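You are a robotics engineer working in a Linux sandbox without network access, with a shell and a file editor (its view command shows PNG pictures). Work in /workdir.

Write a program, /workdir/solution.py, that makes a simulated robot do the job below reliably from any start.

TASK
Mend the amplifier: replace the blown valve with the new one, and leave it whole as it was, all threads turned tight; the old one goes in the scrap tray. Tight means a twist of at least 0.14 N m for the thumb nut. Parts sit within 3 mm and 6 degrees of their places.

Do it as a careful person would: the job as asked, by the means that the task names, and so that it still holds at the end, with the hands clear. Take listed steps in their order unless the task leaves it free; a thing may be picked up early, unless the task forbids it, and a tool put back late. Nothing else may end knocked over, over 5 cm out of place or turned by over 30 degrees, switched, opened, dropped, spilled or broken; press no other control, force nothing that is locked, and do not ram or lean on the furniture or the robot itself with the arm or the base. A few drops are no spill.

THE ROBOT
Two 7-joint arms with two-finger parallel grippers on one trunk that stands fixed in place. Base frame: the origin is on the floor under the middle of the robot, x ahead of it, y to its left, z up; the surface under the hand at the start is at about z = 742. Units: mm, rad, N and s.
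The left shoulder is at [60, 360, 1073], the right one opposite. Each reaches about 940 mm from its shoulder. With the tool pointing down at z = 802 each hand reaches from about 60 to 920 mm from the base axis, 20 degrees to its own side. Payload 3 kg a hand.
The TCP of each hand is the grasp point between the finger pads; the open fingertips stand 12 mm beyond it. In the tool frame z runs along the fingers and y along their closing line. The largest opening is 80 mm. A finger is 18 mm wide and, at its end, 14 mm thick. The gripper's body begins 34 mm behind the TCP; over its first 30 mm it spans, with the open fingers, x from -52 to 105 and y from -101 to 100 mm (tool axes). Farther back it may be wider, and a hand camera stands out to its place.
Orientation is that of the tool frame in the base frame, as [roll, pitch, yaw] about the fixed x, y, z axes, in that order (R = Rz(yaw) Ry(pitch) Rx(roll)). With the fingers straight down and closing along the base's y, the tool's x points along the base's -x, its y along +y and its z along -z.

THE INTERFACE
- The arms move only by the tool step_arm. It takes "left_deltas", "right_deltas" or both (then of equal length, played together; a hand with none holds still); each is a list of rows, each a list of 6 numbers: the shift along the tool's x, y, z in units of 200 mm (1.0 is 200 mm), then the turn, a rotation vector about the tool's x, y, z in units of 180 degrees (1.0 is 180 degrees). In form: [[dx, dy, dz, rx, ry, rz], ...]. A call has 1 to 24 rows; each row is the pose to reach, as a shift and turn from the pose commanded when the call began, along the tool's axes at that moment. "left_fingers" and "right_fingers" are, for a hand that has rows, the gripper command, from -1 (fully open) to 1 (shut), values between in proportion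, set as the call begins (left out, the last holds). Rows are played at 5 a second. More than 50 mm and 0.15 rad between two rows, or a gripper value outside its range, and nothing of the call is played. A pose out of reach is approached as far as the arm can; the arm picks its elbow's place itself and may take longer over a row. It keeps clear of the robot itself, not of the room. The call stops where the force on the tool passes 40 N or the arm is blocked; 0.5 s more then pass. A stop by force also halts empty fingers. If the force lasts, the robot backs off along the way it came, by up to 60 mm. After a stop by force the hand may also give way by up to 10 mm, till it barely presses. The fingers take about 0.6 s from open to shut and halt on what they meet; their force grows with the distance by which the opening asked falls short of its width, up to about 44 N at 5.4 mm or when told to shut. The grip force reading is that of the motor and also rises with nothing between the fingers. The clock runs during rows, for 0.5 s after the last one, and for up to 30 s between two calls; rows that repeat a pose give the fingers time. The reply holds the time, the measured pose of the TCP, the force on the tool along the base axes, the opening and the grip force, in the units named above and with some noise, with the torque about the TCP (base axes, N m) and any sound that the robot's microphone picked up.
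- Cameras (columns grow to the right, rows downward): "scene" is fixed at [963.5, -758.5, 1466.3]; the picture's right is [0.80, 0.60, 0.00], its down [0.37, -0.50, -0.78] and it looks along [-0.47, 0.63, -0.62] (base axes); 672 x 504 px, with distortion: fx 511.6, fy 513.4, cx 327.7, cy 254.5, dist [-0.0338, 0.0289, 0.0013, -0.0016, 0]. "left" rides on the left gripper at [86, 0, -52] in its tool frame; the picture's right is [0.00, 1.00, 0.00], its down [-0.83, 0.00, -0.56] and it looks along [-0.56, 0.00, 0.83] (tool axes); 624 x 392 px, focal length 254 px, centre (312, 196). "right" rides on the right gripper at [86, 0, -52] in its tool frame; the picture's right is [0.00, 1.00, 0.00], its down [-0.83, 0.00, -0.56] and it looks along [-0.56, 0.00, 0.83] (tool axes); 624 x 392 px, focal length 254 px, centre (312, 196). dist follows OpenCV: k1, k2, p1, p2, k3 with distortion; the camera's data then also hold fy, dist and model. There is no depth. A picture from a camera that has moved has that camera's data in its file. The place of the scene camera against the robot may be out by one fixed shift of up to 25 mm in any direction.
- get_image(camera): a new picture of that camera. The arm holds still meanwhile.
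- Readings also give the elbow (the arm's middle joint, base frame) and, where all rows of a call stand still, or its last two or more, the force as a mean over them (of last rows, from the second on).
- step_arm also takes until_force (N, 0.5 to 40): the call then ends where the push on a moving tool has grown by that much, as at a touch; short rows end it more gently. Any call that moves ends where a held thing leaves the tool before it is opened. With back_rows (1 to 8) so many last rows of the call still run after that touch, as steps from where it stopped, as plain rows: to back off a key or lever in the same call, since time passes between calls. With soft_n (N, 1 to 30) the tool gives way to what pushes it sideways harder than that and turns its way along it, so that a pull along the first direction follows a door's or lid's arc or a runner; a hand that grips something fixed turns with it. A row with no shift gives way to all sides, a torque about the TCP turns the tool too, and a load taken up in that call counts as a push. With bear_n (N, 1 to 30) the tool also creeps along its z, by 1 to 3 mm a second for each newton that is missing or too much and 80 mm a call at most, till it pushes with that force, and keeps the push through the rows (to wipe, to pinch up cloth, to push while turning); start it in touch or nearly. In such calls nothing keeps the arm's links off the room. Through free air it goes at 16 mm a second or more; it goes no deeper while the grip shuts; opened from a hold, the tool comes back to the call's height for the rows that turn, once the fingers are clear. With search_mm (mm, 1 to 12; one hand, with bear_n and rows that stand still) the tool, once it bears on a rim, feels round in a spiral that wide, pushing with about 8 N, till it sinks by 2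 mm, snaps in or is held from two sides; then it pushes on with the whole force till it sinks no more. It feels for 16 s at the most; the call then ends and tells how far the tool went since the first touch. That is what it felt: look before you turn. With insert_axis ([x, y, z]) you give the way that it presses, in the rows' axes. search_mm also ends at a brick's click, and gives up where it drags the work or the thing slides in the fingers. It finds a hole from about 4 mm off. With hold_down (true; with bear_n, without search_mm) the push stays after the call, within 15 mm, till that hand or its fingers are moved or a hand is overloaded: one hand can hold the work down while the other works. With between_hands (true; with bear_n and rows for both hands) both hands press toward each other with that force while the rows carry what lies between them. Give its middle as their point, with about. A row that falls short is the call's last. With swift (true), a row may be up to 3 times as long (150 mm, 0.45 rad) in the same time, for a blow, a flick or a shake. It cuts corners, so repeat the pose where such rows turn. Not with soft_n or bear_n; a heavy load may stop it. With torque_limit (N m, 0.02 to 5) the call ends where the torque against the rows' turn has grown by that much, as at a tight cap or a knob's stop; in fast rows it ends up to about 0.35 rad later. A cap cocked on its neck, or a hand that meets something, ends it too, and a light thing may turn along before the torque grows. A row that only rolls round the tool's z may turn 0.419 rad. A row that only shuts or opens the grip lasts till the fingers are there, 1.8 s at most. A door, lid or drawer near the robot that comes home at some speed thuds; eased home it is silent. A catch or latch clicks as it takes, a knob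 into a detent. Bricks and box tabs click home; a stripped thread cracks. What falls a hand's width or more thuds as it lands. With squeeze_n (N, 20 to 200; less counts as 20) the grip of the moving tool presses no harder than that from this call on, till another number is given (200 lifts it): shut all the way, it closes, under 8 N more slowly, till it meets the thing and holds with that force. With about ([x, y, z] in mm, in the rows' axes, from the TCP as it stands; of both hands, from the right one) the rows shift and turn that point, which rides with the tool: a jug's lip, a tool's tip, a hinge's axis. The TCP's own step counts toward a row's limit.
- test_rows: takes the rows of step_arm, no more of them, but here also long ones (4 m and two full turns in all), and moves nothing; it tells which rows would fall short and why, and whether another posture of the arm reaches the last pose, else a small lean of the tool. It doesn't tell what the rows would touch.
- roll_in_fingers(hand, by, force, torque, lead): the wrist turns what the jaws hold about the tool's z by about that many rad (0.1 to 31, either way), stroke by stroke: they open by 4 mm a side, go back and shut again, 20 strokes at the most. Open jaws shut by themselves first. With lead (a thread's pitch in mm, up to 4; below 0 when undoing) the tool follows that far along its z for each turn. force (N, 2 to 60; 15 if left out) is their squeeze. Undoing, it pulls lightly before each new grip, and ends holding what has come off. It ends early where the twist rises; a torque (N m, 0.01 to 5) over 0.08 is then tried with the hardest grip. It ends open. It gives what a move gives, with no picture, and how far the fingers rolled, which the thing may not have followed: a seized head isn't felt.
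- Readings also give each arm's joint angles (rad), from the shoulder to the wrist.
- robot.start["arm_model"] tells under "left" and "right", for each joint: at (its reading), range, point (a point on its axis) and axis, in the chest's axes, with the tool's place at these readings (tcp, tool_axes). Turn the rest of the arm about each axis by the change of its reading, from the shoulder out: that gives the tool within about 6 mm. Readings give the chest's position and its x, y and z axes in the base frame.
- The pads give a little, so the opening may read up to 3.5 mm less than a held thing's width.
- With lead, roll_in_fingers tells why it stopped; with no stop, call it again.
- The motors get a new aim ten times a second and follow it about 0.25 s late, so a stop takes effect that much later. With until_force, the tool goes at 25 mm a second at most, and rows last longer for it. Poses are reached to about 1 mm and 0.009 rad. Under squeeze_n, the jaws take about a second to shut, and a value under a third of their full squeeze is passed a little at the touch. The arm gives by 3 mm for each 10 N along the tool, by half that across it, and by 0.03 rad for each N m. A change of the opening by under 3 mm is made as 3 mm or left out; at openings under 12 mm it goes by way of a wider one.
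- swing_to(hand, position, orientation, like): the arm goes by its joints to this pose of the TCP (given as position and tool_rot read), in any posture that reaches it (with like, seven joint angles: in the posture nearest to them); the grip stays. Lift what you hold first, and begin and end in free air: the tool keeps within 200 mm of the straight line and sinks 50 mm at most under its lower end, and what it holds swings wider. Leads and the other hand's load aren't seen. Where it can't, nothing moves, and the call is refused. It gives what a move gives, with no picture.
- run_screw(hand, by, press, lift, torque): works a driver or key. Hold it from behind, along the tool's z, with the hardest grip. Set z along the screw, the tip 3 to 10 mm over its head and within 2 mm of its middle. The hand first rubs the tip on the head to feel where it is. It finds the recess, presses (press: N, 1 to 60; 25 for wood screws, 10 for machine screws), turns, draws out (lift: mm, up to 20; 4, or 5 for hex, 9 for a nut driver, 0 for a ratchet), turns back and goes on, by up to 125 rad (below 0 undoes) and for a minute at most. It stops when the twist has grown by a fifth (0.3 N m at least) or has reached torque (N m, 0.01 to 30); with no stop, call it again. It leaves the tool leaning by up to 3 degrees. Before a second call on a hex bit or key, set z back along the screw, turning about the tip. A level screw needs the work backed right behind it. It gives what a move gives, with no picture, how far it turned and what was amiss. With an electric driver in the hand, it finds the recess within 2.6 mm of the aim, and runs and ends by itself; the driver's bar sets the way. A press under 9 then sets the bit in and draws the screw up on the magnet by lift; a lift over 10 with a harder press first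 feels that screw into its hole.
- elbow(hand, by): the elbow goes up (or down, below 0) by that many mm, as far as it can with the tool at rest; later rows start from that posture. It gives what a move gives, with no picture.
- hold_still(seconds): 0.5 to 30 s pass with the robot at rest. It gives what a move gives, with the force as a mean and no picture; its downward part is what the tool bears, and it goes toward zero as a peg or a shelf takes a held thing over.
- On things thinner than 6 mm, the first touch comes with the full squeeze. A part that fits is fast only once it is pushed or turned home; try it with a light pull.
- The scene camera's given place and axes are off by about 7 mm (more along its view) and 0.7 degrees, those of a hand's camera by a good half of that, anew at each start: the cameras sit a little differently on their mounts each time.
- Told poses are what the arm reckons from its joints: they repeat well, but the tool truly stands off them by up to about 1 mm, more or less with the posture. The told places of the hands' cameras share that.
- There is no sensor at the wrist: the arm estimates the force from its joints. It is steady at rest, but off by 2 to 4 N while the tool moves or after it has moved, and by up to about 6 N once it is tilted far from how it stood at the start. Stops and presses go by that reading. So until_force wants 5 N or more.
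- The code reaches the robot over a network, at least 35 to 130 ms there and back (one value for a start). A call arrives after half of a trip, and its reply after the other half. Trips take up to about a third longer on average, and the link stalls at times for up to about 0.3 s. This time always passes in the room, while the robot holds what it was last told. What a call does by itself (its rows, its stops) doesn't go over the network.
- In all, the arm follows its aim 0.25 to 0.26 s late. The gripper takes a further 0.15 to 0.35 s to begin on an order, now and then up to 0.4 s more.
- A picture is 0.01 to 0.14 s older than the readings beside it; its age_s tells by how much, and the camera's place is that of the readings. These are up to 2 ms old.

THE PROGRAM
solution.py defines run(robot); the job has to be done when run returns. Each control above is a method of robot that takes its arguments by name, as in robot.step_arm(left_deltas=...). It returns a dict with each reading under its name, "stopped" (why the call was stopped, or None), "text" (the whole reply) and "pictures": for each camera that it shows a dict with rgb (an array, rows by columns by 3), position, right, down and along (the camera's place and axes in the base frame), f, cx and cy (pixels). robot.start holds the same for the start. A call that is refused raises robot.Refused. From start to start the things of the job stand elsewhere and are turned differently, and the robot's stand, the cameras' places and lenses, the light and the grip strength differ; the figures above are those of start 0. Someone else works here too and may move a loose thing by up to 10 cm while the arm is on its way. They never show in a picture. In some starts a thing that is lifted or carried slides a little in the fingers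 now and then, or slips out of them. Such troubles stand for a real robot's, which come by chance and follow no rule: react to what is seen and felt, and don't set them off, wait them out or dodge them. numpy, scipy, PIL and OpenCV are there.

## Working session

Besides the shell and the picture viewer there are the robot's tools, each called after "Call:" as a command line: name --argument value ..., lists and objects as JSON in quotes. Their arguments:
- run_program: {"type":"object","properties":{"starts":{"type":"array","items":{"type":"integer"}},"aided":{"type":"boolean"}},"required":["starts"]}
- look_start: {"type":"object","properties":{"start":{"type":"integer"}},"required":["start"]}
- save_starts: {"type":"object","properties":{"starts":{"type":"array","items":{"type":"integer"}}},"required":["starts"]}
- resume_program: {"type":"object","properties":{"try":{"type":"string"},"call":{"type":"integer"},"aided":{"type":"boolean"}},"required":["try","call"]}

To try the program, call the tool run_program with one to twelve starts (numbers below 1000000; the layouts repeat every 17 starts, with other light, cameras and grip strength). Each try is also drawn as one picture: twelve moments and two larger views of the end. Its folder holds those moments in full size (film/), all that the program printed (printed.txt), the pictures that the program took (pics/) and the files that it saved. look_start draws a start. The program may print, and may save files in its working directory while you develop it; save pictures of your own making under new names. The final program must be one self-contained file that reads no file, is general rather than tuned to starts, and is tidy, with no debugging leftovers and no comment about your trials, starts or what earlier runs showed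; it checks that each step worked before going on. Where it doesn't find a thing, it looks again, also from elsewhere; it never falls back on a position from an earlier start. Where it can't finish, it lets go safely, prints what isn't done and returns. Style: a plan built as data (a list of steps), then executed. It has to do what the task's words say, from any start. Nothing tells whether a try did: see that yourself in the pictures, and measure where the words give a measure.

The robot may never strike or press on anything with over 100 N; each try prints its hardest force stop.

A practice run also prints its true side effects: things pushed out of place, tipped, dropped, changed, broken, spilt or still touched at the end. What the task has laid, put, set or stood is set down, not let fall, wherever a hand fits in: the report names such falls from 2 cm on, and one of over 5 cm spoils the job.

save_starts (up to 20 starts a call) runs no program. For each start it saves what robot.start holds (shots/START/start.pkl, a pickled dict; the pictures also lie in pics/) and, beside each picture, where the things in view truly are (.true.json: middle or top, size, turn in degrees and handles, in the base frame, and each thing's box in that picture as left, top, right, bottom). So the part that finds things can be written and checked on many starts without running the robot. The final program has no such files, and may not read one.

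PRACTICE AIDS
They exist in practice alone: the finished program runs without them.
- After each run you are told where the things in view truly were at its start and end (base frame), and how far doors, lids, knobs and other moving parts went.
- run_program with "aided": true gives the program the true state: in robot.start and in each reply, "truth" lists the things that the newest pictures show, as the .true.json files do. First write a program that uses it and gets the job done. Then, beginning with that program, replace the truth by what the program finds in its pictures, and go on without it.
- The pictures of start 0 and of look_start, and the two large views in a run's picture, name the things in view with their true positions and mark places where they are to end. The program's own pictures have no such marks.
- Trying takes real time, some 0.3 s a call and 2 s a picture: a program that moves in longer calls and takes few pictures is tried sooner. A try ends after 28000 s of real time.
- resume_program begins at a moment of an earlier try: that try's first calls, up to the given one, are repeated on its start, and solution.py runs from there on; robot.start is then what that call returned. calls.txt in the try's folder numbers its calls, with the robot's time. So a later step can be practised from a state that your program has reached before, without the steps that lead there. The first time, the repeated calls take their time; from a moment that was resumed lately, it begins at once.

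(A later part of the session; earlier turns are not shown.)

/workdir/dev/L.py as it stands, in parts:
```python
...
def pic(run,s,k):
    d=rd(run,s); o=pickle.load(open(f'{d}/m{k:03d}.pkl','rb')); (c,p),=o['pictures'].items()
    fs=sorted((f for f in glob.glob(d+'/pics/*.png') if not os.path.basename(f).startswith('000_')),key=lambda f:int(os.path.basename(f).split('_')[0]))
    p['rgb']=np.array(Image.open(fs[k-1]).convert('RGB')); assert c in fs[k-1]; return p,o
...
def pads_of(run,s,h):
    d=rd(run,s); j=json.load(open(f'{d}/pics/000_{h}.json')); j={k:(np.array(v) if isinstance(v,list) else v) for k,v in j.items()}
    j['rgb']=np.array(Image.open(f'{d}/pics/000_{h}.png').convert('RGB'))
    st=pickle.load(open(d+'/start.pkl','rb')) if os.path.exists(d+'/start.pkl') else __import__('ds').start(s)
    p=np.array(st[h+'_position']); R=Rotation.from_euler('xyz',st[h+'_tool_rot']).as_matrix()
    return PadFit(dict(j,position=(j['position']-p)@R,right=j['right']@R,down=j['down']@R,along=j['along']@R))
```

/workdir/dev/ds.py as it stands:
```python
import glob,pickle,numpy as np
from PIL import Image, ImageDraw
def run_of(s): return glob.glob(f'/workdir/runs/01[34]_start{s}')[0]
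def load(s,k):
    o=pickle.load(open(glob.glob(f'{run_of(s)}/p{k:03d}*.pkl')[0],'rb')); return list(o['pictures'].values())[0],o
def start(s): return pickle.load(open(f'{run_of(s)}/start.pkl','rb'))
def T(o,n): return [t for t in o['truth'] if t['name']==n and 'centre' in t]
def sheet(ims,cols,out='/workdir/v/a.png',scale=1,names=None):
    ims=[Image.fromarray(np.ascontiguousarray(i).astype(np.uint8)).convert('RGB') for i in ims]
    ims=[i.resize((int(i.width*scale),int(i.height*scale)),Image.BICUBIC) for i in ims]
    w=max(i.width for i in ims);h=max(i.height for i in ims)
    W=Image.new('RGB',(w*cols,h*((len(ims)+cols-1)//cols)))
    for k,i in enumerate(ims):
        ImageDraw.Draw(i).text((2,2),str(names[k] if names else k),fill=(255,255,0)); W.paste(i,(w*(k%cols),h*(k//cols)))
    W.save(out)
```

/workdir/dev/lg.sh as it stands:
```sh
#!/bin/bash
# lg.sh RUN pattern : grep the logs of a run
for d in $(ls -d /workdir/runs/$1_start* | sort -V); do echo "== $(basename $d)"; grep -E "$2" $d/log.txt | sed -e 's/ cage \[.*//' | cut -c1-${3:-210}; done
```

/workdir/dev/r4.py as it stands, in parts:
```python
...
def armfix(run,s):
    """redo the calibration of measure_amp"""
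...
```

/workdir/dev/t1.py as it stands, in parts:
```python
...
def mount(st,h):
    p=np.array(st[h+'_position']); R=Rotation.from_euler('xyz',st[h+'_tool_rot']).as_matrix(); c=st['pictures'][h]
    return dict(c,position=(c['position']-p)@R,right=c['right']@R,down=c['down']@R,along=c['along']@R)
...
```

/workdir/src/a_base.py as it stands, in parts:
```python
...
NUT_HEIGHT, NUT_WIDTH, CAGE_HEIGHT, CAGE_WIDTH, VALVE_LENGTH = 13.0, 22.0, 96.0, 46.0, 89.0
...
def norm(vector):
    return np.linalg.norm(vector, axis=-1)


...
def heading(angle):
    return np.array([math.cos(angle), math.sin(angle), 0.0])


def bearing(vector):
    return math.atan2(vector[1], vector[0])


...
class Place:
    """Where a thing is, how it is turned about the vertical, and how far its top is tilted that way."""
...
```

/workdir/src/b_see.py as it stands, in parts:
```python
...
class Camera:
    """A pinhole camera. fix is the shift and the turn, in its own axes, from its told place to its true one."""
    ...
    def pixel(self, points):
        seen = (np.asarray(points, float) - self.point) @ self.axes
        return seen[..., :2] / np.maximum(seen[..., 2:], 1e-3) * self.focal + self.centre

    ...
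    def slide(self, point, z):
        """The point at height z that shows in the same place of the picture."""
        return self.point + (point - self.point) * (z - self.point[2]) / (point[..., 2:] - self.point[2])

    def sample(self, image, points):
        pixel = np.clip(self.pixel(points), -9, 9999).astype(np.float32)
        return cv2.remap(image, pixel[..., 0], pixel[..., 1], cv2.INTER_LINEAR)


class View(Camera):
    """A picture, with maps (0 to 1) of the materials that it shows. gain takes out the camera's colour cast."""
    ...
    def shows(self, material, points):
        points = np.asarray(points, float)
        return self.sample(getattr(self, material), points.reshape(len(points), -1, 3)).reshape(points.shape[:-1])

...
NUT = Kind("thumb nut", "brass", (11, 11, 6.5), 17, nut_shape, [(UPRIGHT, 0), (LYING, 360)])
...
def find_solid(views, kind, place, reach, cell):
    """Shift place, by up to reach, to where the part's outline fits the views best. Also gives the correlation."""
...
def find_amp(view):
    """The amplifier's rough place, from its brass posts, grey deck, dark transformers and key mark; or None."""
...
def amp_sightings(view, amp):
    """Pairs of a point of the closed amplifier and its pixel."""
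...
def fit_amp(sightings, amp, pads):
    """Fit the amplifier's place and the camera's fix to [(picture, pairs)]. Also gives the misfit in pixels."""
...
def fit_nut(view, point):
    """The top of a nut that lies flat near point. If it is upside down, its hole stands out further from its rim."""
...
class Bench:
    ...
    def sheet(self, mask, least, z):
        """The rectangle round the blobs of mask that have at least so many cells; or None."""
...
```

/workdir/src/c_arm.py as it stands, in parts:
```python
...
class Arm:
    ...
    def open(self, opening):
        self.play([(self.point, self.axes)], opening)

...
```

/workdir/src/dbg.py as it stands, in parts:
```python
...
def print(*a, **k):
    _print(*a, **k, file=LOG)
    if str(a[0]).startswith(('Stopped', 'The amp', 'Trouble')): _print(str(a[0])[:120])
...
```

```bash
cd /workdir/dev; cat > r10.py <<'E'
from L import *
import pickle as pk
data=pk.load(open('nuts.pkl','rb'))
def feats(view,point):
    top,match=fit_nut(view,point)
    outline, score = find_solid([view], NUT, Place(point - Z * NUT_HEIGHT / 2), 15, 1.0)
    t0=Place(outline(Z * NUT_HEIGHT / 2)); hub = view.slide(t0.point + Z * 4, t0.point[2]) - t0.point
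    old=(top.point-t0.point)@hub/(hub@hub)
    face=Place(top.point,bearing(top.point-view.point))
    rs=np.arange(5,15,0.1)
    def rim(angles):
        pts=face(np.array([[r*heading(a) for r in rs] for a in angles]))
        prof=np.log(view.sample(view.rgb,pts)+8).mean(0)
        br=view.shows('brass',pts).mean(0)
        return rs[0]+br.sum()*0.1/ max(br[:20].mean(),0.3)
    far=rim(np.radians([-20,-10,0,10,20])); side=(rim(np.radians([80,90,100]))+rim(np.radians([-80,-90,-100])))/2
    ring=np.log(view.sample(view.light,face(np.array([[r*heading(a) for r in np.arange(4.5,9.6,.5)] for a in np.radians(range(135,226,15))])))+8)
    rough=np.median(np.abs(ring-np.median(ring,1,keepdims=True)).max(1))
    return f'{old:5.2f} {(side-far)/norm(hub):5.2f} {rough:4.2f} m{match:.2f} h{norm(hub):.1f}'
for run,s,k,p,up,vs in data:
    print(run,f'{s:2d} {k:2d}',int(up),' | '.join(feats(View(*v),p+Z*6.5) for v in vs))
E
python r10.py
```

```text
26  0 37 0 -0.40  0.04 0.06 m0.98 h2.5 | -0.28  0.00 0.05 m0.99 h2.5 | -0.21  0.11 0.04 m1.00 h2.5
26  0 42 0 -0.42  0.01 0.05 m0.98 h2.5 | -0.28  0.10 0.06 m0.99 h2.5 | -0.17  0.10 0.04 m1.00 h2.5
26 10 40 0 -0.16  0.20 0.06 m0.99 h2.5 | -0.38 -0.14 0.03 m0.99 h2.4 | -0.14  0.28 0.05 m0.99 h2.4
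26 10 45 0 -0.75  0.01 0.07 m0.99 h2.5 | -0.76  0.02 0.06 m0.99 h2.5 | -0.77  0.11 0.05 m0.99 h2.5
26 11 21 1  0.45  0.64 0.14 m0.94 h2.2 |  0.77  0.80 0.27 m0.93 h2.3 |  1.86  0.30 0.37 m0.00 h2.2
26 11 32 0  0.34  0.75 0.05 m0.98 h2.0 | -0.02  0.37 0.07 m0.98 h2.4 | -0.78 -0.49 0.03 m0.97 h2.8
26 11 62 0 -0.65  0.00 0.04 m0.99 h2.3 | -0.80 -0.03 0.04 m0.99 h2.3 | -0.88 -0.52 0.02 m0.98 h2.4
26 11 67 1  0.55  0.76 0.23 m0.93 h2.4 |  0.77  0.83 0.36 m0.91 h2.3 |  0.61 -1.77 0.38 m0.97 h2.3
26 11 73 0 -0.07  0.13 0.04 m0.98 h2.3 | -0.14  0.30 0.05 m0.97 h2.3 | -0.01 -1.38 0.02 m0.99 h2.3
26 12 39 0 -0.70  0.11 0.05 m0.99 h2.5 | -0.92 -0.03 0.07 m0.99 h2.5 | -0.80 -0.47 0.05 m0.99 h2.5
26 12 44 0 -0.21  0.12 0.05 m0.99 h2.4 | -0.24  0.13 0.04 m1.00 h2.5 |  0.00 -0.37 1.13 m0.00 h2.3
26 14 39 0 -0.77  0.04 0.02 m0.98 h2.4 | -0.92 -0.05 0.03 m0.97 h2.4 | -0.87 -0.03 0.03 m0.96 h2.4
26 14 44 0 -0.21  0.17 0.02 m0.98 h2.4 | -0.31  0.10 0.02 m0.99 h2.4 |  1.90  0.00 0.01 m0.00 h2.3
26 14 55 0 -0.25  0.14 0.03 m0.98 h2.3 | -0.27  0.03 0.02 m0.98 h2.3 |  2.13  0.00 0.01 m0.00 h2.2
26 15 40 0 -0.20  0.14 0.07 m0.99 h2.5 | -0.59  0.03 0.04 m0.99 h2.5 | -0.34  0.02 0.06 m0.99 h2.5
26 15 45 0 -0.72  0.09 0.05 m0.99 h2.5 | -0.91  0.03 0.05 m0.99 h2.5 | -0.82  0.07 0.05 m0.99 h2.5
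26 16 40 0 -0.24  0.04 0.06 m0.98 h2.4 | -0.28  0.00 0.04 m0.97 h2.5 | -0.25  0.01 0.08 m0.99 h2.5
26 16 45 0 -0.22  0.06 0.08 m0.98 h2.5 | -0.40 -0.11 0.07 m0.99 h2.5 | -0.23  0.07 0.06 m0.99 h2.5
26  3 42 0 -0.37  0.08 0.03 m0.96 h2.6 | -0.32  0.03 0.03 m0.99 h2.6 | -0.30  0.10 0.03 m0.99 h2.6
26  3 53 1  0.31  0.74 0.28 m0.93 h2.5 |  0.21  0.28 0.32 m0.76 h2.5 |  0.40  0.71 0.23 m0.88 h2.6
26  4 40 0 -0.37  0.10 0.04 m0.96 h2.5 | -0.36 -0.05 0.03 m0.99 h2.4 | -0.31  0.09 0.03 m0.98 h2.5
26  4 45 0 -0.29  0.12 0.03 m0.96 h2.5 | -0.23  0.19 0.02 m0.98 h2.5 | -0.27  0.14 0.02 m0.99 h2.5
26  5 48 0 -0.24  0.09 0.05 m0.99 h2.3 | -0.24  0.07 0.07 m0.99 h2.3 | -0.13  0.13 0.06 m1.00 h2.3
26  5 53 0 -0.20 -1.35 0.02 m1.00 h2.4 | -0.15  0.12 0.05 m0.99 h2.3 | -0.11  0.15 0.05 m0.99 h2.3
26  7 40 0 -0.82  0.03 0.05 m0.99 h2.4 | -0.96 -0.11 0.06 m0.99 h2.4 | -0.91 -0.03 0.06 m0.99 h2.4
26  7 45 0 -0.21  0.05 0.03 m1.00 h2.4 | -0.25  0.16 0.04 m1.00 h2.4 | -0.09 -1.02 0.02 m1.00 h2.4
26  8 49 0 -0.29  0.09 0.06 m0.98 h2.5 | -0.29  0.01 0.03 m0.99 h2.5 | -0.24  0.07 0.04 m0.99 h2.5
26  8 54 0 -0.33  0.05 0.05 m0.98 h2.5 | -0.27  0.05 0.05 m0.99 h2.5 | -0.17  0.13 0.04 m1.00 h2.5
```

```bash
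cd /workdir; cat runs/026_start4/printed.txt | cut -c1-300 | head -30; dev/lg.sh 026 '!!|NOTE|TEST|STOP|SWING' 170
```

```text
The amplifier is mended.
== 026_start0
      [388] SWING right [-0.171, -0.695, -0.14, 2.628, -0.094, 1.206, -0.246] [380.2, -470.2, 1100.1]
      [760] SWING left [-0.171, -0.695, -0.14, 2.628, -0.093, 1.206, -0.244] [380.4, 470.3, 1100.4]
== 026_start3
      [559] STOP stopped in row 5 (left hand): the held thing left the tool; the commanded pose is now the measured one
   !! Trouble the thumb nut slipped out of the left hand | check_hold:757 < play:747 < rise:798 < travel:814 < start_nut:1486 < wrapped:1859
   !! Trouble the fingers missed the thumb nut | shut:1000 < tighten_nut:1506 < wrapped:1859
   !! Trouble the fingers missed the thumb nut | shut:1000 < tighten_nut:1506 < wrapped:1859
   !! Trouble the fingers missed the thumb nut | shut:1000 < tighten_nut:1506 < wrapped:1859
   !! Trouble the fingers missed the thumb nut | shut:1000 < tighten_nut:1506 < wrapped:1859
   !! Trouble the fingers missed the thumb nut | shut:1000 < tighten_nut:1506 < wrapped:1859
   !! Trouble the fingers missed the thumb nut | shut:1000 < tighten_nut:1506 < wrapped:1859
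== 026_start4
      [757] SWING left [-0.169, -0.696, -0.141, 2.63, -0.099, 1.203, -0.241] [380.1, 470.3, 1100.1]
== 026_start5
   !! Trouble I have lost sight of the amplifier | track_amp:1412 < reach_nut:1428 < unscrew_nut:1438 < wrapped:1859
      [483] SWING right [-0.169, -0.7, -0.14, 2.634, -0.096, 1.201, -0.244] [380.1, -469.7, 1099.7]
== 026_start7
== 026_start8
      [381] STOP stopped in row 1 (right hand): the held thing left the tool; the commanded pose is now the measured one
   !! Trouble the new valve slipped out of the right hand | check_hold:757 < play:747 < rise:798 < travel:814 < come_to_meeting:1292 < hand_over:1306 < bring_to:1320
      [826] SWING left [-0.166, -0.698, -0.145, 2.63, -0.096, 1.206, -0.239] [379.8, 469.6, 1100.6]
== 026_start10
      [18] SWING right [-0.171, -0.696, -0.14, 2.63, -0.096, 1.206, -0.243] [379.8, -469.6, 1100.2]
== 026_start11
      [112] STOP stopped in row 4 (right hand): the held thing left the tool; the commanded pose is now the measured one
   !! Trouble the thumb nut slipped out of the right hand | check_hold:757 < play:747 < move:775 < park_nut:1474 < wrapped:1859
      [242] STOP stopped in row 5 (right hand): the held thing left the tool; the commanded pose is now the measured one
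   !! Trouble the thumb nut slipped out of the right hand | check_hold:757 < play:747 < move:775 < park_nut:1474 < wrapped:1859
      [809] NOTE left hand out of reach, approached as far as the arm can: row 17 (row 17: the arm would meet the other arm; short by 17.0 mm and 0.122 rad)
      [817] SWING left [-0.175, -0.696, -0.133, 2.63, -0.096, 1.206, -0.246] [380.1, 469.7, 1100.3]
      [983] SWING right [-0.171, -0.695, -0.136, 2.627, -0.096, 1.21, -0.243] [380.4, -469.6, 1100.8]
== 026_start12
== 026_start14
      [714] STOP stopped in row 6 (right hand): the held thing left the tool; the commanded pose is now the measured one
   !! Trouble the thumb nut slipped out of the right hand | check_hold:757 < play:747 < rise:798 < travel:814 < start_nut:1486 < wrapped:1859
      [857] SWING right [-0.169, -0.696, -0.141, 2.63, -0.098, 1.204, -0.243] [380.2, -470.4, 1099.9]
== 026_start15
== 026_start16
      [865] SWING left [-0.171, -0.698, -0.14, 2.632, -0.096, 1.203, -0.248] [380.2, 470.2, 1099.9]
```

```bash
cd /workdir; for d in $(ls -d runs/026_start* | sort -V); do echo "== $d"; grep -E "fit_amp|__init__" $d/log.txt | sed -n '1p;$p' | cut -c1-200;  grep -E "follow" $d/log.txt | tail -1 | cut -c1-260; done
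```

```text
== runs/026_start0
    [29 p9] fit_amp: <[796.7 123.3   0. ] -59.5> rms 0.27 n [10, 12, 12] truth [([798.0, 124.0, 856.0], -59.0, 0)]
    [410 p27] __init__: <stripe sc 0.93 ang -14 aside -0.7 along -2.1> off_key -0.5 truth [([797.0, 123.0, 842.0], -59.0, 1)]
    [653 p43] follow: <[796.7 122.3   0. ] -59.7> cage [([797.0, 123.0, 856.0], -59.0, 0)] nuts [([766.0, 176.0, 893.0], -15.0, 0), ([830.0, 70.0, 899.0], -143.0, 0)] new [([797.0, 123.0, 842.0], -59.0, 0)]
== runs/026_start3
    [29 p9] fit_amp: <[777.8  94.6   0. ] -115.7> rms 0.40 n [10, 12, 12] truth [([777.0, 95.0, 856.0], -116.0, 0)]
    [474 p32] __init__: <stripe sc 1.14 ang -5 aside 0.5 along -0.8> off_key -1.6 truth [([778.0, 94.0, 842.0], -115.0, 1)]
    [755 p74] follow: <[778.4  94.3   0. ] -115.5> cage [([778.0, 94.0, 856.0], -116.0, 0)] nuts [([604.0, 117.0, 746.0], -167.0, 0), ([879.0, -1.0, 746.0], 151.0, 180)] new [([778.0, 94.0, 842.0], -115.0, 0)]
== runs/026_start4
    [29 p9] fit_amp: <[799.6 114.3   0. ] -79.6> rms 0.23 n [10, 12, 12] truth [([801.0, 114.0, 856.0], -80.0, 0)]
    [423 p30] __init__: <stripe sc 0.80 ang -16 aside -0.1 along -1.4> off_key 1.3 truth [([798.0, 112.0, 842.0], -79.0, 2)]
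    [663 p46] follow: <[797.5 113.4   0. ] -80.2> cage [([800.0, 113.0, 856.0], -80.0, 0)] nuts [([789.0, 174.0, 893.0], -57.0, 0), ([809.0, 52.0, 899.0], 170.0, 0)] new [([798.0, 113.0, 842.0], -79.0, 1)]
== runs/026_start5
    [29 p9] fit_amp: <[734.5  -1.7   0. ] -111.8> rms 0.86 n [10, 12, 12] truth [([735.0, -1.0, 856.0], -111.0, 0)]
    [504 p38] __init__: <stripe sc 1.22 ang -4 aside -0.9 along 0.6> off_key -1.1 truth [([732.0, 0.0, 843.0], -114.0, 1)]
    [748 p54] follow: <[730.5  -1.3   0. ] -112.8> cage [([730.0, 0.0, 856.0], -112.0, 0)] nuts [([755.0, 57.0, 893.0], -95.0, 0), ([707.0, -57.0, 899.0], 110.0, 0)] new [([732.0, 0.0, 843.0], -113.0, 1)]
== runs/026_start7
    [30 p9] fit_amp: <[ 777.9 -158.5    0. ] -107.3> rms 0.34 n [10, 12, 12] truth [([778.0, -159.0, 856.0], -107.0, 0)]
    [485 p30] __init__: <stripe sc 1.12 ang 3 aside 0.2 along 0.0> off_key -0.4 truth [([778.0, -159.0, 842.0], -107.0, 0)]
    [732 p46] follow: <[ 778.2 -158.5    0. ] -107.2> cage [([778.0, -159.0, 856.0], -107.0, 0)] nuts [([796.0, -100.0, 899.0], -165.0, 0), ([760.0, -218.0, 893.0], 14.0, 0)] new [([778.0, -159.0, 842.0], -107.0, 0)]
== runs/026_start8
    [29 p9] fit_amp: <[808.8 128.6   0. ] -63.5> rms 0.35 n [10, 12, 12] truth [([809.0, 130.0, 856.0], -63.0, 0)]
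    [475 p39] __init__: <stripe sc 0.98 ang 11 aside -0.2 along -0.8> off_key 0.1 truth [([808.0, 129.0, 842.0], -63.0, 0)]
    [716 p55] follow: <[807.3 127.1   0. ] -64.3> cage [([808.0, 128.0, 856.0], -64.0, 0)] nuts [([781.0, 184.0, 893.0], -54.0, 0), ([836.0, 73.0, 899.0], -70.0, 0)] new [([807.0, 128.0, 842.0], -64.0, 0)]
== runs/026_start10
    [30 p9] fit_amp: <[767.4 229.9   0. ] -67.1> rms 0.57 n [10, 12, 12] truth [([766.0, 231.0, 856.0], -67.0, 0)]
    [399 p30] __init__: <stripe sc 0.97 ang -17 aside 0.5 along -2.6> off_key 0.7 truth [([766.0, 230.0, 842.0], -66.0, 1)]
    [638 p46] follow: <[767.3 229.2   0. ] -67.1> cage [([767.0, 231.0, 856.0], -67.0, 0)] nuts [([742.0, 288.0, 893.0], -42.0, 0), ([790.0, 173.0, 899.0], -161.0, 0)] new [([766.0, 230.0, 842.0], -66.0, 0)]
== runs/026_start11
    [29 p9] fit_amp: <[712.8 -80.4   0. ] -104.0> rms 0.27 n [10, 12, 12] truth [([713.0, -79.0, 856.0], -104.0, 0)]
    [591 p52] __init__: <stripe sc 0.97 ang -4 aside -0.5 along 0.2> off_key 0.2 truth -
    [905 p74] follow: <[713.3 -82.7   0. ] -104.0> cage [([714.0, -80.0, 856.0], -104.0, 0)] nuts [([728.0, -20.0, 899.0], -48.0, 0), ([699.0, -140.0, 893.0], 20.0, 0)] new [([714.0, -80.0, 842.0], -104.0, 0)]
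== runs/026_start12
    [29 p9] fit_amp: <[724.7 -54.8   0. ] -87.3> rms 0.22 n [10, 12, 12] truth [([725.0, -55.0, 856.0], -87.0, 0)]
    [480 p29] __init__: <stripe sc 1.09 ang -2 aside 0.1 along 0.7> off_key -0.6 truth [([726.0, -55.0, 842.0], -87.0, 0)]
    [713 p45] follow: <[724.4 -55.1   0. ] -87.4> cage [([725.0, -55.0, 856.0], -87.0, 0)] nuts [([722.0, 7.0, 899.0], 133.0, 0), ([728.0, -117.0, 893.0], -55.0, 0)] new [([726.0, -55.0, 842.0], -87.0, 0)]
== runs/026_start14
    [30 p9] fit_amp: <[750.7 -72.5   0. ] -94.3> rms 0.31 n [10, 12, 12] truth [([750.0, -73.0, 856.0], -94.0, 0)]
    [495 p29] __init__: <stripe sc 0.91 ang -5 aside 0.1 along -1.0> off_key 0.2 truth [([750.0, -73.0, 842.0], -95.0, 0)]
    [775 p56] follow: <[751.3 -73.1   0. ] -94.1> cage [([752.0, -73.0, 856.0], -94.0, 0)] nuts [([756.0, -12.0, 899.0], 23.0, 0), ([746.0, -135.0, 893.0], -19.0, 0)] new [([751.0, -73.0, 842.0], -95.0, 0)]
== runs/026_start15
    [29 p9] fit_amp: <[731.1 199.3   0. ] -86.1> rms 0.24 n [10, 12, 12] truth [([732.0, 199.0, 856.0], -87.0, 0)]
    [428 p30] __init__: <stripe sc 1.02 ang -14 aside -0.0 along -0.3> off_key 1.6 truth [([731.0, 198.0, 842.0], -86.0, 0)]
    [662 p46] follow: <[729.1 198.7   0. ] -86.6> cage [([730.0, 198.0, 856.0], -87.0, 0)] nuts [([727.0, 260.0, 893.0], -81.0, 0), ([733.0, 136.0, 899.0], 123.0, 0)] new [([730.0, 198.0, 842.0], -86.0, 0)]
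== runs/026_start16
    [29 p9] fit_amp: <[857.7 277.8   0. ] -43.5> rms 0.26 n [10, 12, 11] truth [([858.0, 277.0, 856.0], -44.0, 0)]
    [489 p30] __init__: <stripe sc 0.79 ang -15 aside 0.2 along 1.8> off_key 0.2 truth [([858.0, 278.0, 843.0], -44.0, 0)]
    [732 p46] follow: <[857.1 277.8   0. ] -43.7> cage [([857.0, 277.0, 856.0], -44.0, 0)] nuts [([813.0, 320.0, 893.0], -31.0, 0), ([902.0, 234.0, 899.0], -13.0, 0)] new [([858.0, 278.0, 843.0], -44.0, 0)]
```

```bash
cd /workdir; cat runs/026_start5/log.txt | cut -c1-250
```

```text
0 look over the bench (call 0, pic 0, t 0) q2 0.138 0.08
    [15 p5] survey: arm left amp <[735.3  -2.9   0. ] -112.5> tray <[ 373.4 -387.5  762. ] 40.0> valve <[ 621.7 -413.3  758. ] 276.0 t90> pads 0.55 0.60 gap (np.float64(-160.0), np.float64(360.0)) back 681
1 measure the amplifier (call 15, pic 5, t 18.0) q2 0.159 -0.361
    [29 p9] fit_amp: <[734.5  -1.7   0. ] -111.8> rms 0.86 n [10, 12, 12] truth [([735.0, -1.0, 856.0], -111.0, 0)]
    [33 p10] follow: <[734.5  -1.7   0. ] -111.7> cage [([735.0, -1.0, 856.0], -111.0, 0)] nuts [([758.0, 57.0, 893.0], -111.0, 0), ([712.0, -58.0, 893.0], -111.0, 0)] new [([627.0, -413.0, 758.0], -179.0, 92)]
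2 unscrew the far thumb nut (call 33, pic 10, t 43.3) q2 0.185 -0.155
    [36 p11] follow: <[734.4  -1.7   0. ] -111.8> cage [([735.0, -1.0, 856.0], -111.0, 0)] nuts [([758.0, 57.0, 893.0], -111.0, 0), ([712.0, -58.0, 893.0], -111.0, 0)] new [([627.0, -413.0, 758.0], -179.0, 92)]
    [112 p11] is_free: True [709.7 -57.2 906.2] l [709.5 -57.4 911.5] d[-0.4 -0.1 -0.7] F[-1.5, -0.9, -0.6] w20.5/23.8
3 put the far thumb nut aside (call 112, pic 11, t 181.1) q2 -0.077 -0.155
    [114 p11] parking: <[576. 108. 740.] 4.0>
    [117 p11] lower: -1.0 l [575.9 107.8 754.5] d[-0.1 -0.2  0. ] F[-2.0, -0.3, -0.1] w20.5/23.1
4 unscrew the near thumb nut (call 119, pic 11, t 194.7) q2 -0.01 -0.155
    [124 p12] follow: None cage [([732.0, 0.0, 856.0], -112.0, 0)] nuts [([756.0, 57.0, 893.0], -112.0, 0), ([576.0, 109.0, 746.0], -139.0, 0)] new [([627.0, -413.0, 758.0], -179.0, 92)]
    [127 p13] follow: None cage [([732.0, 0.0, 856.0], -112.0, 0)] nuts [([756.0, 57.0, 893.0], -112.0, 0), ([576.0, 109.0, 746.0], -139.0, 0)] new [([627.0, -413.0, 758.0], -179.0, 92)]
    [130 p14] follow: None cage [([732.0, 0.0, 856.0], -112.0, 0)] nuts [([756.0, 57.0, 893.0], -112.0, 0), ([576.0, 109.0, 746.0], -139.0, 0)] new [([627.0, -413.0, 758.0], -179.0, 92)]
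    [133 p15] follow: None cage [([732.0, 0.0, 856.0], -112.0, 0)] nuts [([756.0, 57.0, 893.0], -112.0, 0), ([576.0, 109.0, 746.0], -139.0, 0)] new [([627.0, -413.0, 758.0], -179.0, 92)]
   !! Trouble I have lost sight of the amplifier | track_amp:1412 < reach_nut:1428 < unscrew_nut:1438 < wrapped:1859
      l [ 726.8    1.1 1000.1] d[-0.8  0.   0.1] F[-1.4, 0.0, -0.1] w32.6/0.0 [0.454, 0.766, 0.066, 1.11, -0.049, 1.267, 0.124]
      r [ 379.5 -469.4 1100.2] d[-0.5  0.6  0.2] F[3.2, 0.2, 0.0] w79.9/0.0 [-0.152, -0.7, -0.155, 2.632, -0.108, 1.206, -0.232]
      truth {'thumb nut': [([756.0, 57.0, 893.0], -112.0, 0), ([576.0, 109.0, 746.0], -139.0, 0)], 'valve cage': [([732.0, 0.0, 856.0], -112.0, 0)], 'new valve': [([627.0, -413.0, 758.0], -179.0, 92)], 'blown valve': [([732.0, 0.0, 842.0], -112.0, 0)
Trouble while I tried to unscrew the near thumb nut: I have lost sight of the amplifier.
4 unscrew the near thumb nut (call 138, pic 18, t 209.2) q2 0.066 -0.157
    [142 p19] follow: None cage [([732.0, 0.0, 856.0], -112.0, 0)] nuts [([756.0, 57.0, 893.0], -112.0, 0), ([576.0, 109.0, 746.0], -139.0, 0)] new [([627.0, -413.0, 758.0], -179.0, 92)]
    [145 p20] follow: <[730.6  -1.5   0. ] -113.1> cage [([732.0, 0.0, 856.0], -112.0, 0)] nuts [([756.0, 57.0, 893.0], -112.0, 0), ([576.0, 109.0, 746.0], -139.0, 0)] new [([627.0, -413.0, 758.0], -179.0, 92)]
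    [224 p20] is_free: True [755.1  57.2 906.2] l [754.2  56.7 912.1] d[-1.  -0.5 -0.1] F[-0.5, -0.2, 0.1] w20.5/23.6
5 put the near thumb nut aside (call 224, pic 20, t 350.9) q2 -0.113 -0.157
    [226 p20] parking: <[639. 198. 740.] -15.6>
    [229 p20] lower: -0.6 l [638.3 197.3 754.9] d[-0.7 -0.7  0. ] F[-2.4, -0.7, 0.3] w20.5/24.3
6 put the cage aside (call 231, pic 20, t 365.1) q2 0.017 -0.157
    [236 p21] follow: <[730.7  -0.7   0. ] -112.7> cage [([730.0, 0.0, 856.0], -112.0, 0)] nuts [([638.0, 199.0, 746.0], -158.0, 0), ([576.0, 109.0, 746.0], -139.0, 0)] new [([627.0, -413.0, 758.0], -179.0, 92)]
    [236] grasp left cage at [730.7  -0.7 893. ] yaw -113 z-axis [   0.    0. -100.] middle [ 0.  0. 37.] lean 0 w 46.0 cost ()
    [246 p21] take: l [730.9  -1.1 893.3] d[-0.5 -0.8  0.1] F[-0.8, 0.1, -0.6] w45.5/25.4
    [248 p22] fit_held_cage: above 2.21 turn -0.20 truth [([731.0, 0.0, 856.0], -112.0, 0)]
    [250 p22] parking: <[666. 279. 740.] -37.6>
    [254 p22] lower: -0.2 l [665.9 278.2 824.8] d[-0.1 -0.8  0. ] F[-1.2, -0.4, -0.2] w45.5/25.3
7 lay the blown valve in the scrap tray (call 256, pic 22, t 405.1) q2 0.105 -0.157
    [261 p23] follow: <[730.8  -0.8   0. ] -112.6> cage [([665.0, 281.0, 788.0], -37.0, 0)] nuts [([638.0, 199.0, 746.0], -158.0, 0), ([576.0, 109.0, 746.0], -139.0, 0)] new [([627.0, -413.0, 758.0], -179.0, 92)]
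    [261] grasp left blown valve at [730.8  -0.8 868.5] yaw -23 z-axis [   0.    0. -100.] middle [ 0.  0. 27.] lean 0 w 29.0 cost ()
    [270 p23] take: l [731.3  -0.4 868.7] d[-0.6 -0.3  0.4] F[-1.3, -0.2, 0.0] w28.4/25.4
      [271] heard: pop
    [293 p23] take: r [ 500.9  -19.6 1032. ] d[ 0.2 -0.7 -0.2] F[5.3, -0.6, 0.9] w31.0/27.5
    [310 p26] fit_loose: scrap tray (<[ 375.8 -386.9  762. ] 40.0>, 0.94) floor 750.0 truth [([376.0, -387.0, 762.0], 40.0, 0)]
    [310 p26] examine: scrap tray guess <[ 373.4 -387.5  762. ] 40.0> -> <[ 375.8 -386.9  762. ] 40.0>
    [310 p26] find_tray: share [0.0, 0.0, 0.0] old [([378.0, -378.0, 880.0], 49.0, 91)]
    [314 p26] lower: -1.3 r [ 360.7 -399.3  769.7] d[-0.5 -0.2  0. ] F[1.2, -1.6, 1.8] w30.8/27.6
    [331 p29] fit_loose: scrap tray (<[ 375.8 -387.   762. ] 40.0>, 0.94) floor 750.0 truth [([376.0, -387.0, 762.0], 40.0, 0)]
    [331 p29] examine: scrap tray guess <[ 375.8 -386.9  762. ] 40.0> -> <[ 375.8 -387.   762. ] 40.0>
    [331 p29] find_tray: share [0.17, 0.2, 0.18] old [([380.0, -390.0, 769.0], -44.0, 92)]
8 fit the new valve (call 331, pic 29, t 526.0) q2 -0.148 -0.761
    [346 p32] fit_loose: new valve (<[ 626.8 -411.4  758. ] 276.0 t90>, 0.91) floor 742.0 truth [([627.0, -413.0, 758.0], -179.0, 92)]
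    [346 p32] examine: new valve guess <[ 621.7 -413.3  758. ] 276.0 t90> -> <[ 626.8 -411.4  757.7] 276.0 t92>
    [347] grasp right new valve at [ 623.7 -387.7  767. ] yaw -85 z-axis [ 30.   7. -95.] middle [-24.3  -2.    8.1] lean 90 w 32.0 cost (8.86)
    [361 p32] take: r [ 623.2 -387.3  767.6] d[-0.8  0.5 -0.3] F[1.5, -0.3, 0.3] w30.4/28.9
    [381 p32] take: l [ 499.4   27.9 1029.1] d[0.1 0.2 0. ] F[-3.3, -1.1, 2.4] w29.0/29.5
    [385 p33] __init__: <stripe sc 0.06 ang -71 aside -2.4 along -6.8> off_key 22.9 truth [([498.0, 1.0, 1031.0], 1.0, 88)]
    [407 p34] __init__: <stripe sc 0.97 ang 1 aside 0.9 along -5.3> off_key 22.9 truth [([505.0, 1.0, 1030.0], 9.0, 91)]
    [407 p34] stripe_in: roll -122.5
    [423 p34] take: r [ 500.3  -27.4 1029.6] d[-0.4 -0.3 -0.9] F[1.5, -1.9, 2.5] w30.8/27.8
    [440 p34] take: l [ 499.8   27.2 1030. ] d[ 0.2 -0.   0.5] F[-6.8, -1.8, 1.9] w28.6/28.3
    [444 p35] __init__: <stripe sc 1.07 ang 2 aside -1.9 along 5.3> off_key 22.3 truth [([503.0, 6.0, 1030.0], -1.0, 91)]
    [444 p35] stripe_in: roll -4.1
    [457 p35] take: r [ 499.6  -26.8 1030.3] d[-0.4  0.2  0.3] F[1.1, -2.7, 3.4] w31.0/28.3
    [477 p35] take: l [ 500.9   26.9 1030.7] d[ 0.8 -0.5  0.5] F[-3.8, -1.4, 1.0] w28.4/29.1
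    [481 p36] __init__: <stripe sc 1.11 ang -3 aside -0.6 along 0.7> off_key 22.9 truth [([506.0, 1.0, 1033.0], -13.0, 89)]
    [481 p36] stripe_in: roll -0.0
      [483] SWING right [-0.169, -0.7, -0.14, 2.634, -0.096, 1.201, -0.244] [380.1, -469.7, 1099.7]
    [488 p37] follow: <[730.8  -0.9   0. ] -112.6> cage [([665.0, 281.0, 788.0], -37.0, 0)] nuts [([638.0, 199.0, 746.0], -158.0, 0), ([576.0, 109.0, 746.0], -139.0, 0)] new [([733.0, -1.0, 974.0], -111.0, 2)]
    [488 p37] __init__: <stripe sc 1.39 ang -2 aside -0.4 along 2.7> off_key 1.1 truth [([733.0, -1.0, 974.0], -111.0, 2)]
    [488 p37] stripe_in: roll -0.8
    [493 p37] feel: touched l [730.5  -1.  877.3] d[0.2 1.  0. ] F[-1.5, -0.1, -1.4] w28.4/28.1
      [494] heard: snap
    [494 p37] feel: touched l [730.9  -1.  868.3] d[ 1.4  0.6 -0.1] F[-1.1, -0.4, 0.8] w28.4/27.6
    [504 p38] __init__: <stripe sc 1.22 ang -4 aside -0.9 along 0.6> off_key -1.1 truth [([732.0, 0.0, 843.0], -114.0, 1)]
9 put the cage back (call 504, pic 38, t 783.6) q2 0.18 -0.14
    [507 p39] follow: <[730.6  -1.    0. ] -112.7> cage [([665.0, 281.0, 788.0], -37.0, 0)] nuts [([638.0, 199.0, 746.0], -158.0, 0), ([576.0, 109.0, 746.0], -139.0, 0)] new [([732.0, 0.0, 843.0], -114.0, 1)]
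    [522 p42] fit_loose: cage (<[664.2 279.5 788. ] 52.5>, 0.90) floor 740.0 truth [([665.0, 281.0, 788.0], -37.0, 0)]
    [522 p42] examine: cage guess <[665.9 278.2 787.8] 52.4> -> <[664.2 279.5 788. ] 52.5>
    [523] grasp left cage at [664.2 279.5 825. ] yaw -38 z-axis [   0.    0. -100.] middle [ 0.  0. 37.] lean -0 w 46.0 cost (1.80)
    [537 p42] take: l [664.4 279.3 825.2] d[-0.4 -0.4 -1.2] F[-0.4, 0.3, 0.6] w45.5/25.7
    [543 p43] fit_held_cage: above 2.83 turn -0.00 truth [([731.0, -1.0, 962.0], -112.0, 0)]
    [560 p43] lower: 0.8 l [731.1  -1.2 893.5] d[1.  0.3 0. ] F[-0.8, 0.4, 0.9] w45.5/26.1
    [562 p44] fit_held_cage: above 2.96 turn -0.30 truth [([730.0, -1.0, 856.0], -112.0, 0)]
10 start the near thumb nut (call 564, pic 44, t 867.4) q2 0.407 -0.14
    [568 p45] follow: <[730.7  -0.8   0. ] -112.7> cage [([731.0, -1.0, 856.0], -112.0, 0)] nuts [([638.0, 199.0, 746.0], -158.0, 0), ([576.0, 109.0, 746.0], -139.0, 0)] new [([732.0, 0.0, 843.0], -114.0, 1)]
    [583 p48] fit_nut: (<[637.2 200.9 753. ] 0.0>, 0.99)
    [583 p48] fit_nut: (<[633.7 198.1 753. ] 0.0>, 0.99)
    [583 p48] fit_nut: (<[635.7 194.2 753. ] 0.0>, 1.00)
    [583 p48] fit_loose: thumb nut (<[637.6 197.3 746.5] 0.0>, 1.00) floor 740.0 truth [([638.0, 199.0, 746.0], -158.0, 0)]
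    [583 p48] examine: thumb nut guess <[638.3 197.3 745.9] 74.3> -> <[637.6 197.3 746.5] 0.0>
    [584] grasp left thumb nut at [637.6 197.3 755.5] yaw -15 z-axis [   0.    0. -100.] middle [0. 0. 9.] lean -0 w 22.0 cost (1.70)
    [598 p48] take: l [636.9 196.7 755.1] d[-1.2 -0.3  0. ] F[-0.7, -0.4, 0.7] w20.5/26.0
    [609 p48] lower: -1.0 l [754.8  56.7 907.5] d[-0.3  0.8  0. ] F[-1.1, 0.4, 1.6] w20.5/25.8
11 screw the near thumb nut tight (call 614, pic 48, t 938.9) q2 0.459 -0.14
    [619 p49] follow: <[731.   -1.1   0. ] -112.7> cage [([730.0, -1.0, 856.0], -112.0, 0)] nuts [([755.0, 57.0, 899.0], 117.0, 0), ([576.0, 109.0, 746.0], -139.0, 0)] new [([732.0, 0.0, 843.0], -113.0, 1)]
    [683 p49] sweep: True at 120 top [755.2  57.3 900.2] T [ -7. -17.  -8.] ff 43.0 | stopped in row 17 (left hand): the torque grew by the amount asked; the commanded pose is now the measured one
    [688 p49] sweep: True at 1 top [755.3  57.3 900. ] T [ 1. -7. -4.] ff 43.5 | 
    [693 p49] sweep: True at 1 top [755.3  57.4 900. ] T [-10. -32.  -2.] ff 42.6 | 
12 start the far thumb nut (call 697, pic 49, t 1084.8) q2 -0.045 -0.14
    [701 p50] follow: <[730.7  -1.    0. ] -112.6> cage [([730.0, 0.0, 856.0], -112.0, 0)] nuts [([755.0, 58.0, 893.0], -95.0, 0), ([576.0, 109.0, 746.0], -139.0, 0)] new [([732.0, 0.0, 843.0], -113.0, 1)]
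    [715 p53] fit_nut: (<[575.2 111.2 753. ] 0.0>, 1.00)
    [715 p53] fit_nut: (<[571.9 108.8 753. ] 0.0>, 0.99)
    [715 p53] fit_nut: (<[572.8 104.6 753. ] 0.0>, 0.99)
    [715 p53] fit_loose: thumb nut (<[575.3 107.4 746.5] 0.0>, 1.00) floor 740.0 truth [([576.0, 109.0, 746.0], -139.0, 0)]
    [715 p53] examine: thumb nut guess <[575.9 107.8 745.5] 94.0> -> <[575.3 107.4 746.5] 0.0>
    [716] grasp left thumb nut at [575.3 107.4 755.5] yaw 15 z-axis [   0.    0. -100.] middle [0. 0. 9.] lean -0 w 22.0 cost (2.36)
    [730 p53] take: l [575.6 107.4 755. ] d[ 0.1 -0.1 -1.3] F[-0.9, 0.1, 1.1] w21.1/24.1
    [738 p53] lower: 1.4 l [707.2 -58.4 909.9] d[ 0.8 -0.2  0. ] F[-1.6, 0.4, 1.6] w20.9/23.5
13 screw the far thumb nut tight (call 743, pic 53, t 1150.6) q2 0.571 -0.14
    [748 p54] follow: <[730.5  -1.3   0. ] -112.8> cage [([730.0, 0.0, 856.0], -112.0, 0)] nuts [([755.0, 57.0, 893.0], -95.0, 0), ([707.0, -57.0, 899.0], 110.0, 0)] new [([732.0, 0.0, 843.0], -113.0, 1)]
    [812 p54] sweep: True at 112 top [708.1 -57.9 900.2] T [  4. -29.  -3.] ff 43.4 | 
    [817 p54] sweep: True at 0 top [708.2 -57.8 900. ] T [  9. -26.  -4.] ff 42.9 | 
    [822 p54] sweep: True at 1 top [708.2 -57.8 900. ] T [-18. -38.   4.] ff 43.9 | 
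14 take the hands clear (call 826, pic 54, t 1299.0) q2 -0.002 -0.14
The amplifier is mended.
END 828 54 1304.4
```

View /workdir/runs/026_start5/film.png

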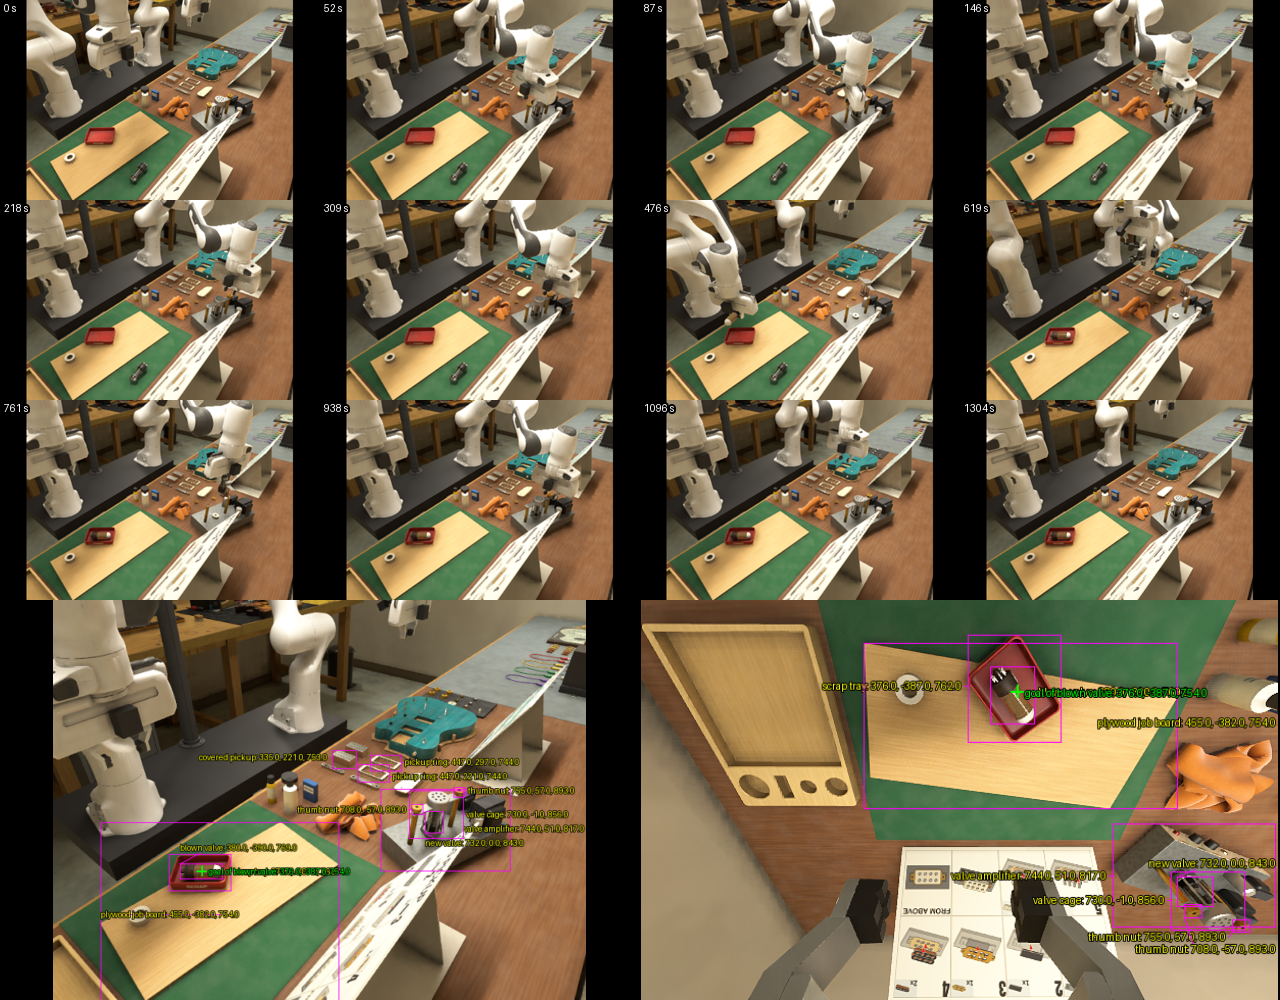

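```bash
cd /workdir/dev; cat r1.py; cat > r11.py <<'E'
from r4 import *
ims=[]
for run,s in ((26,5),(26,10),(26,3),(25,5)):
    h,fix,g,amp,b=armfix(run,s); pads=pads_of(run,s,h)
    print(run,s,h,'pads',pads.fix*[1,1,1,57,57,57],f'{pads.score:.2f}','final',fix*[1,1,1,57,57,57],'pad misfit',np.abs(pads.misfit(pads.fix)[:-6]).mean(),np.abs(pads.misfit(fix)[:-6]).mean(),pads.clear.sum())
    amp0=find_amp(View(pic(run,s,6)[0],pads.fix,g))
    si=[(pic(run,s,k)[0],amp_sightings(View(pic(run,s,k)[0],pads.fix,g),amp0)) for k in (7,8,9)]
    for data,pairs in si:
        off=Camera(data,fix).pixel(amp([p for p,_ in pairs]))-[q for _,q in pairs]; print('   ',np.round(off,1).tolist())
    class NoPads:
        fix=pads.fix
        def misfit(s,f): return f/[4,4,4,.006,.006,.006]
    a2,f2,m2=fit_amp(si,amp0,NoPads()); print('  nopads',f2*[1,1,1,57,57,57],m2,a2.point)
    im=cv2.resize(pads.mount['rgb'],None,fx=2,fy=2,interpolation=cv2.INTER_CUBIC)
    for p in pads.pixels: cv2.circle(im,tuple(np.round(p*2+.5).astype(int)),1,(255,0,0),-1)
    for p in Camera(pads.mount,f2).pixel(pads.points): cv2.circle(im,tuple(np.round(p*2+.5).astype(int)),1,(0,255,0),-1)
    ims.append(im[440:740,300:950])
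sheet(ims,2,scale=1)
E
python r11.py
```

```text
from L import *
def survey(run,s):
    views=[]; gains={}
    for k in range(1,6):
        p,o=pic(run,s,k); h=list(o['pictures'])[0]
        if h not in gains: gains[h]=[1.0,pads_of(run,s,h).fix]
        v=View(p,gains[h][1],gains[h][0]); gains[h][0]=gains[h][0]*v.balance(); views.append(View(p,gains[h][1],gains[h][0]))
    amp=find_amp(views[-1]); return views,amp,Bench(views,amp.blocks(AMP_BLOCKS)[0])
if __name__=='__main__':
    run,s=int(sys.argv[1]),int(sys.argv[2])
    views,amp,b=survey(run,s)
    pts=level(b.points,TABLE)
    ims=[]
    for v in views[2:]:
        im=v.sample(v.rgb,pts); t=v.sample(v.table,pts)
        o=im.copy(); o[t>0.5]=o[t>0.5]*0.6+[0,0,100]
        ims+= [im[::-1,::-1][:,80:400],o[::-1,::-1][:,80:400]]
    even,bare=b.room()
    ims+=[np.dstack([np.clip(x*5,0,255)]*3)[::-1,::-1][:,80:400] for x in (even,bare)]
    sheet(ims,4,scale=1.4)
26 5 left pads [-4.42 -0.31 -8.6   0.04 -0.17 -0.72] 0.55 final [-4.3   2.44 -9.72  1.72 -0.23 -0.51] pad misfit 0.18460909190931116 0.769399667461726 48
    [[0.0, -0.0], [0.2, 0.1], [0.1, 0.3], [-0.0, 0.3], [-0.1, 0.1], [-0.2, -0.1], [-0.1, -0.3], [0.1, -0.3], [0.2, -0.1], [0.3, 3.3]]
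    [[0.1, -0.6], [0.2, -0.3], [-0.0, -0.3], [-0.2, -0.6], [-0.3, -0.8], [-0.1, -1.0], [0.1, -0.9], [0.4, -0.8], [0.4, -0.5], [0.8, 1.0], [-2.2, -1.1], [0.2, 2.9]]
    [[-0.3, -0.2], [-0.2, -0.4], [-0.3, -0.1], [-0.2, 0.1], [-0.4, 0.3], [-0.5, 0.0], [-0.5, -0.3], [-0.5, -0.6], [-0.3, -0.6], [1.2, -1.1], [-0.1, 1.8], [0.1, 3.1]]
  nopads [-4.18 -1.53 -7.02  0.15 -0.21 -0.08] 0.19020964480898472 [734.24  -1.86   0.  ]
26 10 left pads [-0.47 -2.49 -1.58  0.15  0.09  0.11] 0.59 final [-0.52 -1.5  -1.55  0.69  0.11  0.09] pad misfit 0.16909252043086043 0.42745830238403926 48
    [[0.1, 0.0], [0.3, -0.1], [0.1, 0.0], [-0.1, -0.0], [-0.3, -0.0], [-0.4, -0.1], [-0.1, 0.0], [0.2, -0.0], [0.3, -0.0], [-0.0, 2.1]]
    [[-0.0, -0.2], [0.2, -0.2], [-0.1, -0.2], [-0.2, -0.2], [-0.3, -0.1], [-0.2, -0.1], [0.1, -0.2], [0.3, -0.2], [0.3, -0.2], [1.0, 0.2], [-1.9, 0.5], [0.4, 1.9]]
    [[0.1, -0.2], [0.3, -0.2], [0.2, -0.2], [0.1, -0.2], [-0.1, -0.2], [-0.3, -0.2], [-0.4, -0.3], [-0.1, -0.3], [0.1, -0.3], [1.7, 0.4], [-0.6, 0.3], [-0.6, 1.9]]
  nopads [-0.49 -2.13  0.86  0.18  0.11  0.09] 0.09188231666035043 [767.31 229.94   0.  ]
26 3 left pads [-4.91 -2.33 -1.56  0.02  0.08 -0.  ] 0.60 final [-5.39 -3.5  -0.41 -0.94  0.26  0.04] pad misfit 0.20587057462176916 0.5892129062966828 48
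    [[0.0, 0.4], [0.1, 0.3], [0.1, 0.1], [-0.0, 0.2], [-0.1, 0.3], [-0.2, 0.6], [-0.2, 0.7], [0.0, 0.7], [0.0, 0.5], [0.3, -0.5]]
    [[-0.3, -0.0], [-0.2, -0.4], [-0.2, -0.4], [-0.4, -0.3], [-0.4, -0.0], [-0.4, 0.2], [-0.4, 0.2], [-0.1, 0.1], [-0.1, -0.2], [0.5, -0.9], [-0.6, 1.2], [0.2, -1.0]]
    [[0.1, 0.1], [0.1, 0.2], [0.2, 0.0], [0.1, 0.0], [0.1, -0.0], [0.0, 0.2], [0.1, 0.4], [0.1, 0.4], [0.0, 0.4], [0.3, 1.2], [-0.1, -0.3], [0.2, -0.8]]
  nopads [-5.34 -1.27 -0.33 -0.22  0.27  0.27] 0.15329209639494357 [777.88  94.38   0.  ]
25 5 left pads [-4.42 -0.31 -8.6   0.04 -0.17 -0.72] 0.55 final [-4.23  2.11 -9.63  1.56 -0.27 -0.46] pad misfit 0.18460909190931116 0.7959637942712421 48
    [[-0.2, -0.0], [0.1, 0.0], [-0.1, 0.2], [-0.2, 0.2], [-0.4, 0.1], [-0.4, -0.2], [-0.4, -0.3], [-0.1, -0.3], [0.1, -0.2], [0.2, 2.9]]
    [[0.2, -1.0], [0.3, -0.6], [0.1, -0.6], [-0.1, -0.9], [-0.1, -1.1], [-0.0, -1.2], [0.2, -1.1], [0.5, -1.1], [0.5, -0.8], [0.9, 0.6], [-2.0, -1.3], [0.3, 2.4]]
    [[-0.3, -0.0], [-0.1, -0.3], [-0.1, -0.0], [-0.2, 0.2], [-0.2, 0.4], [-0.3, 0.1], [-0.4, -0.1], [-0.4, -0.4], [-0.2, -0.5], [1.3, -0.9], [-0.1, 1.8], [0.2, 2.9]]
  nopads [-4.53 -1.47 -7.12  0.16 -0.18 -0.11] 0.22599393770223558 [734.11  -1.95   0.  ]
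```

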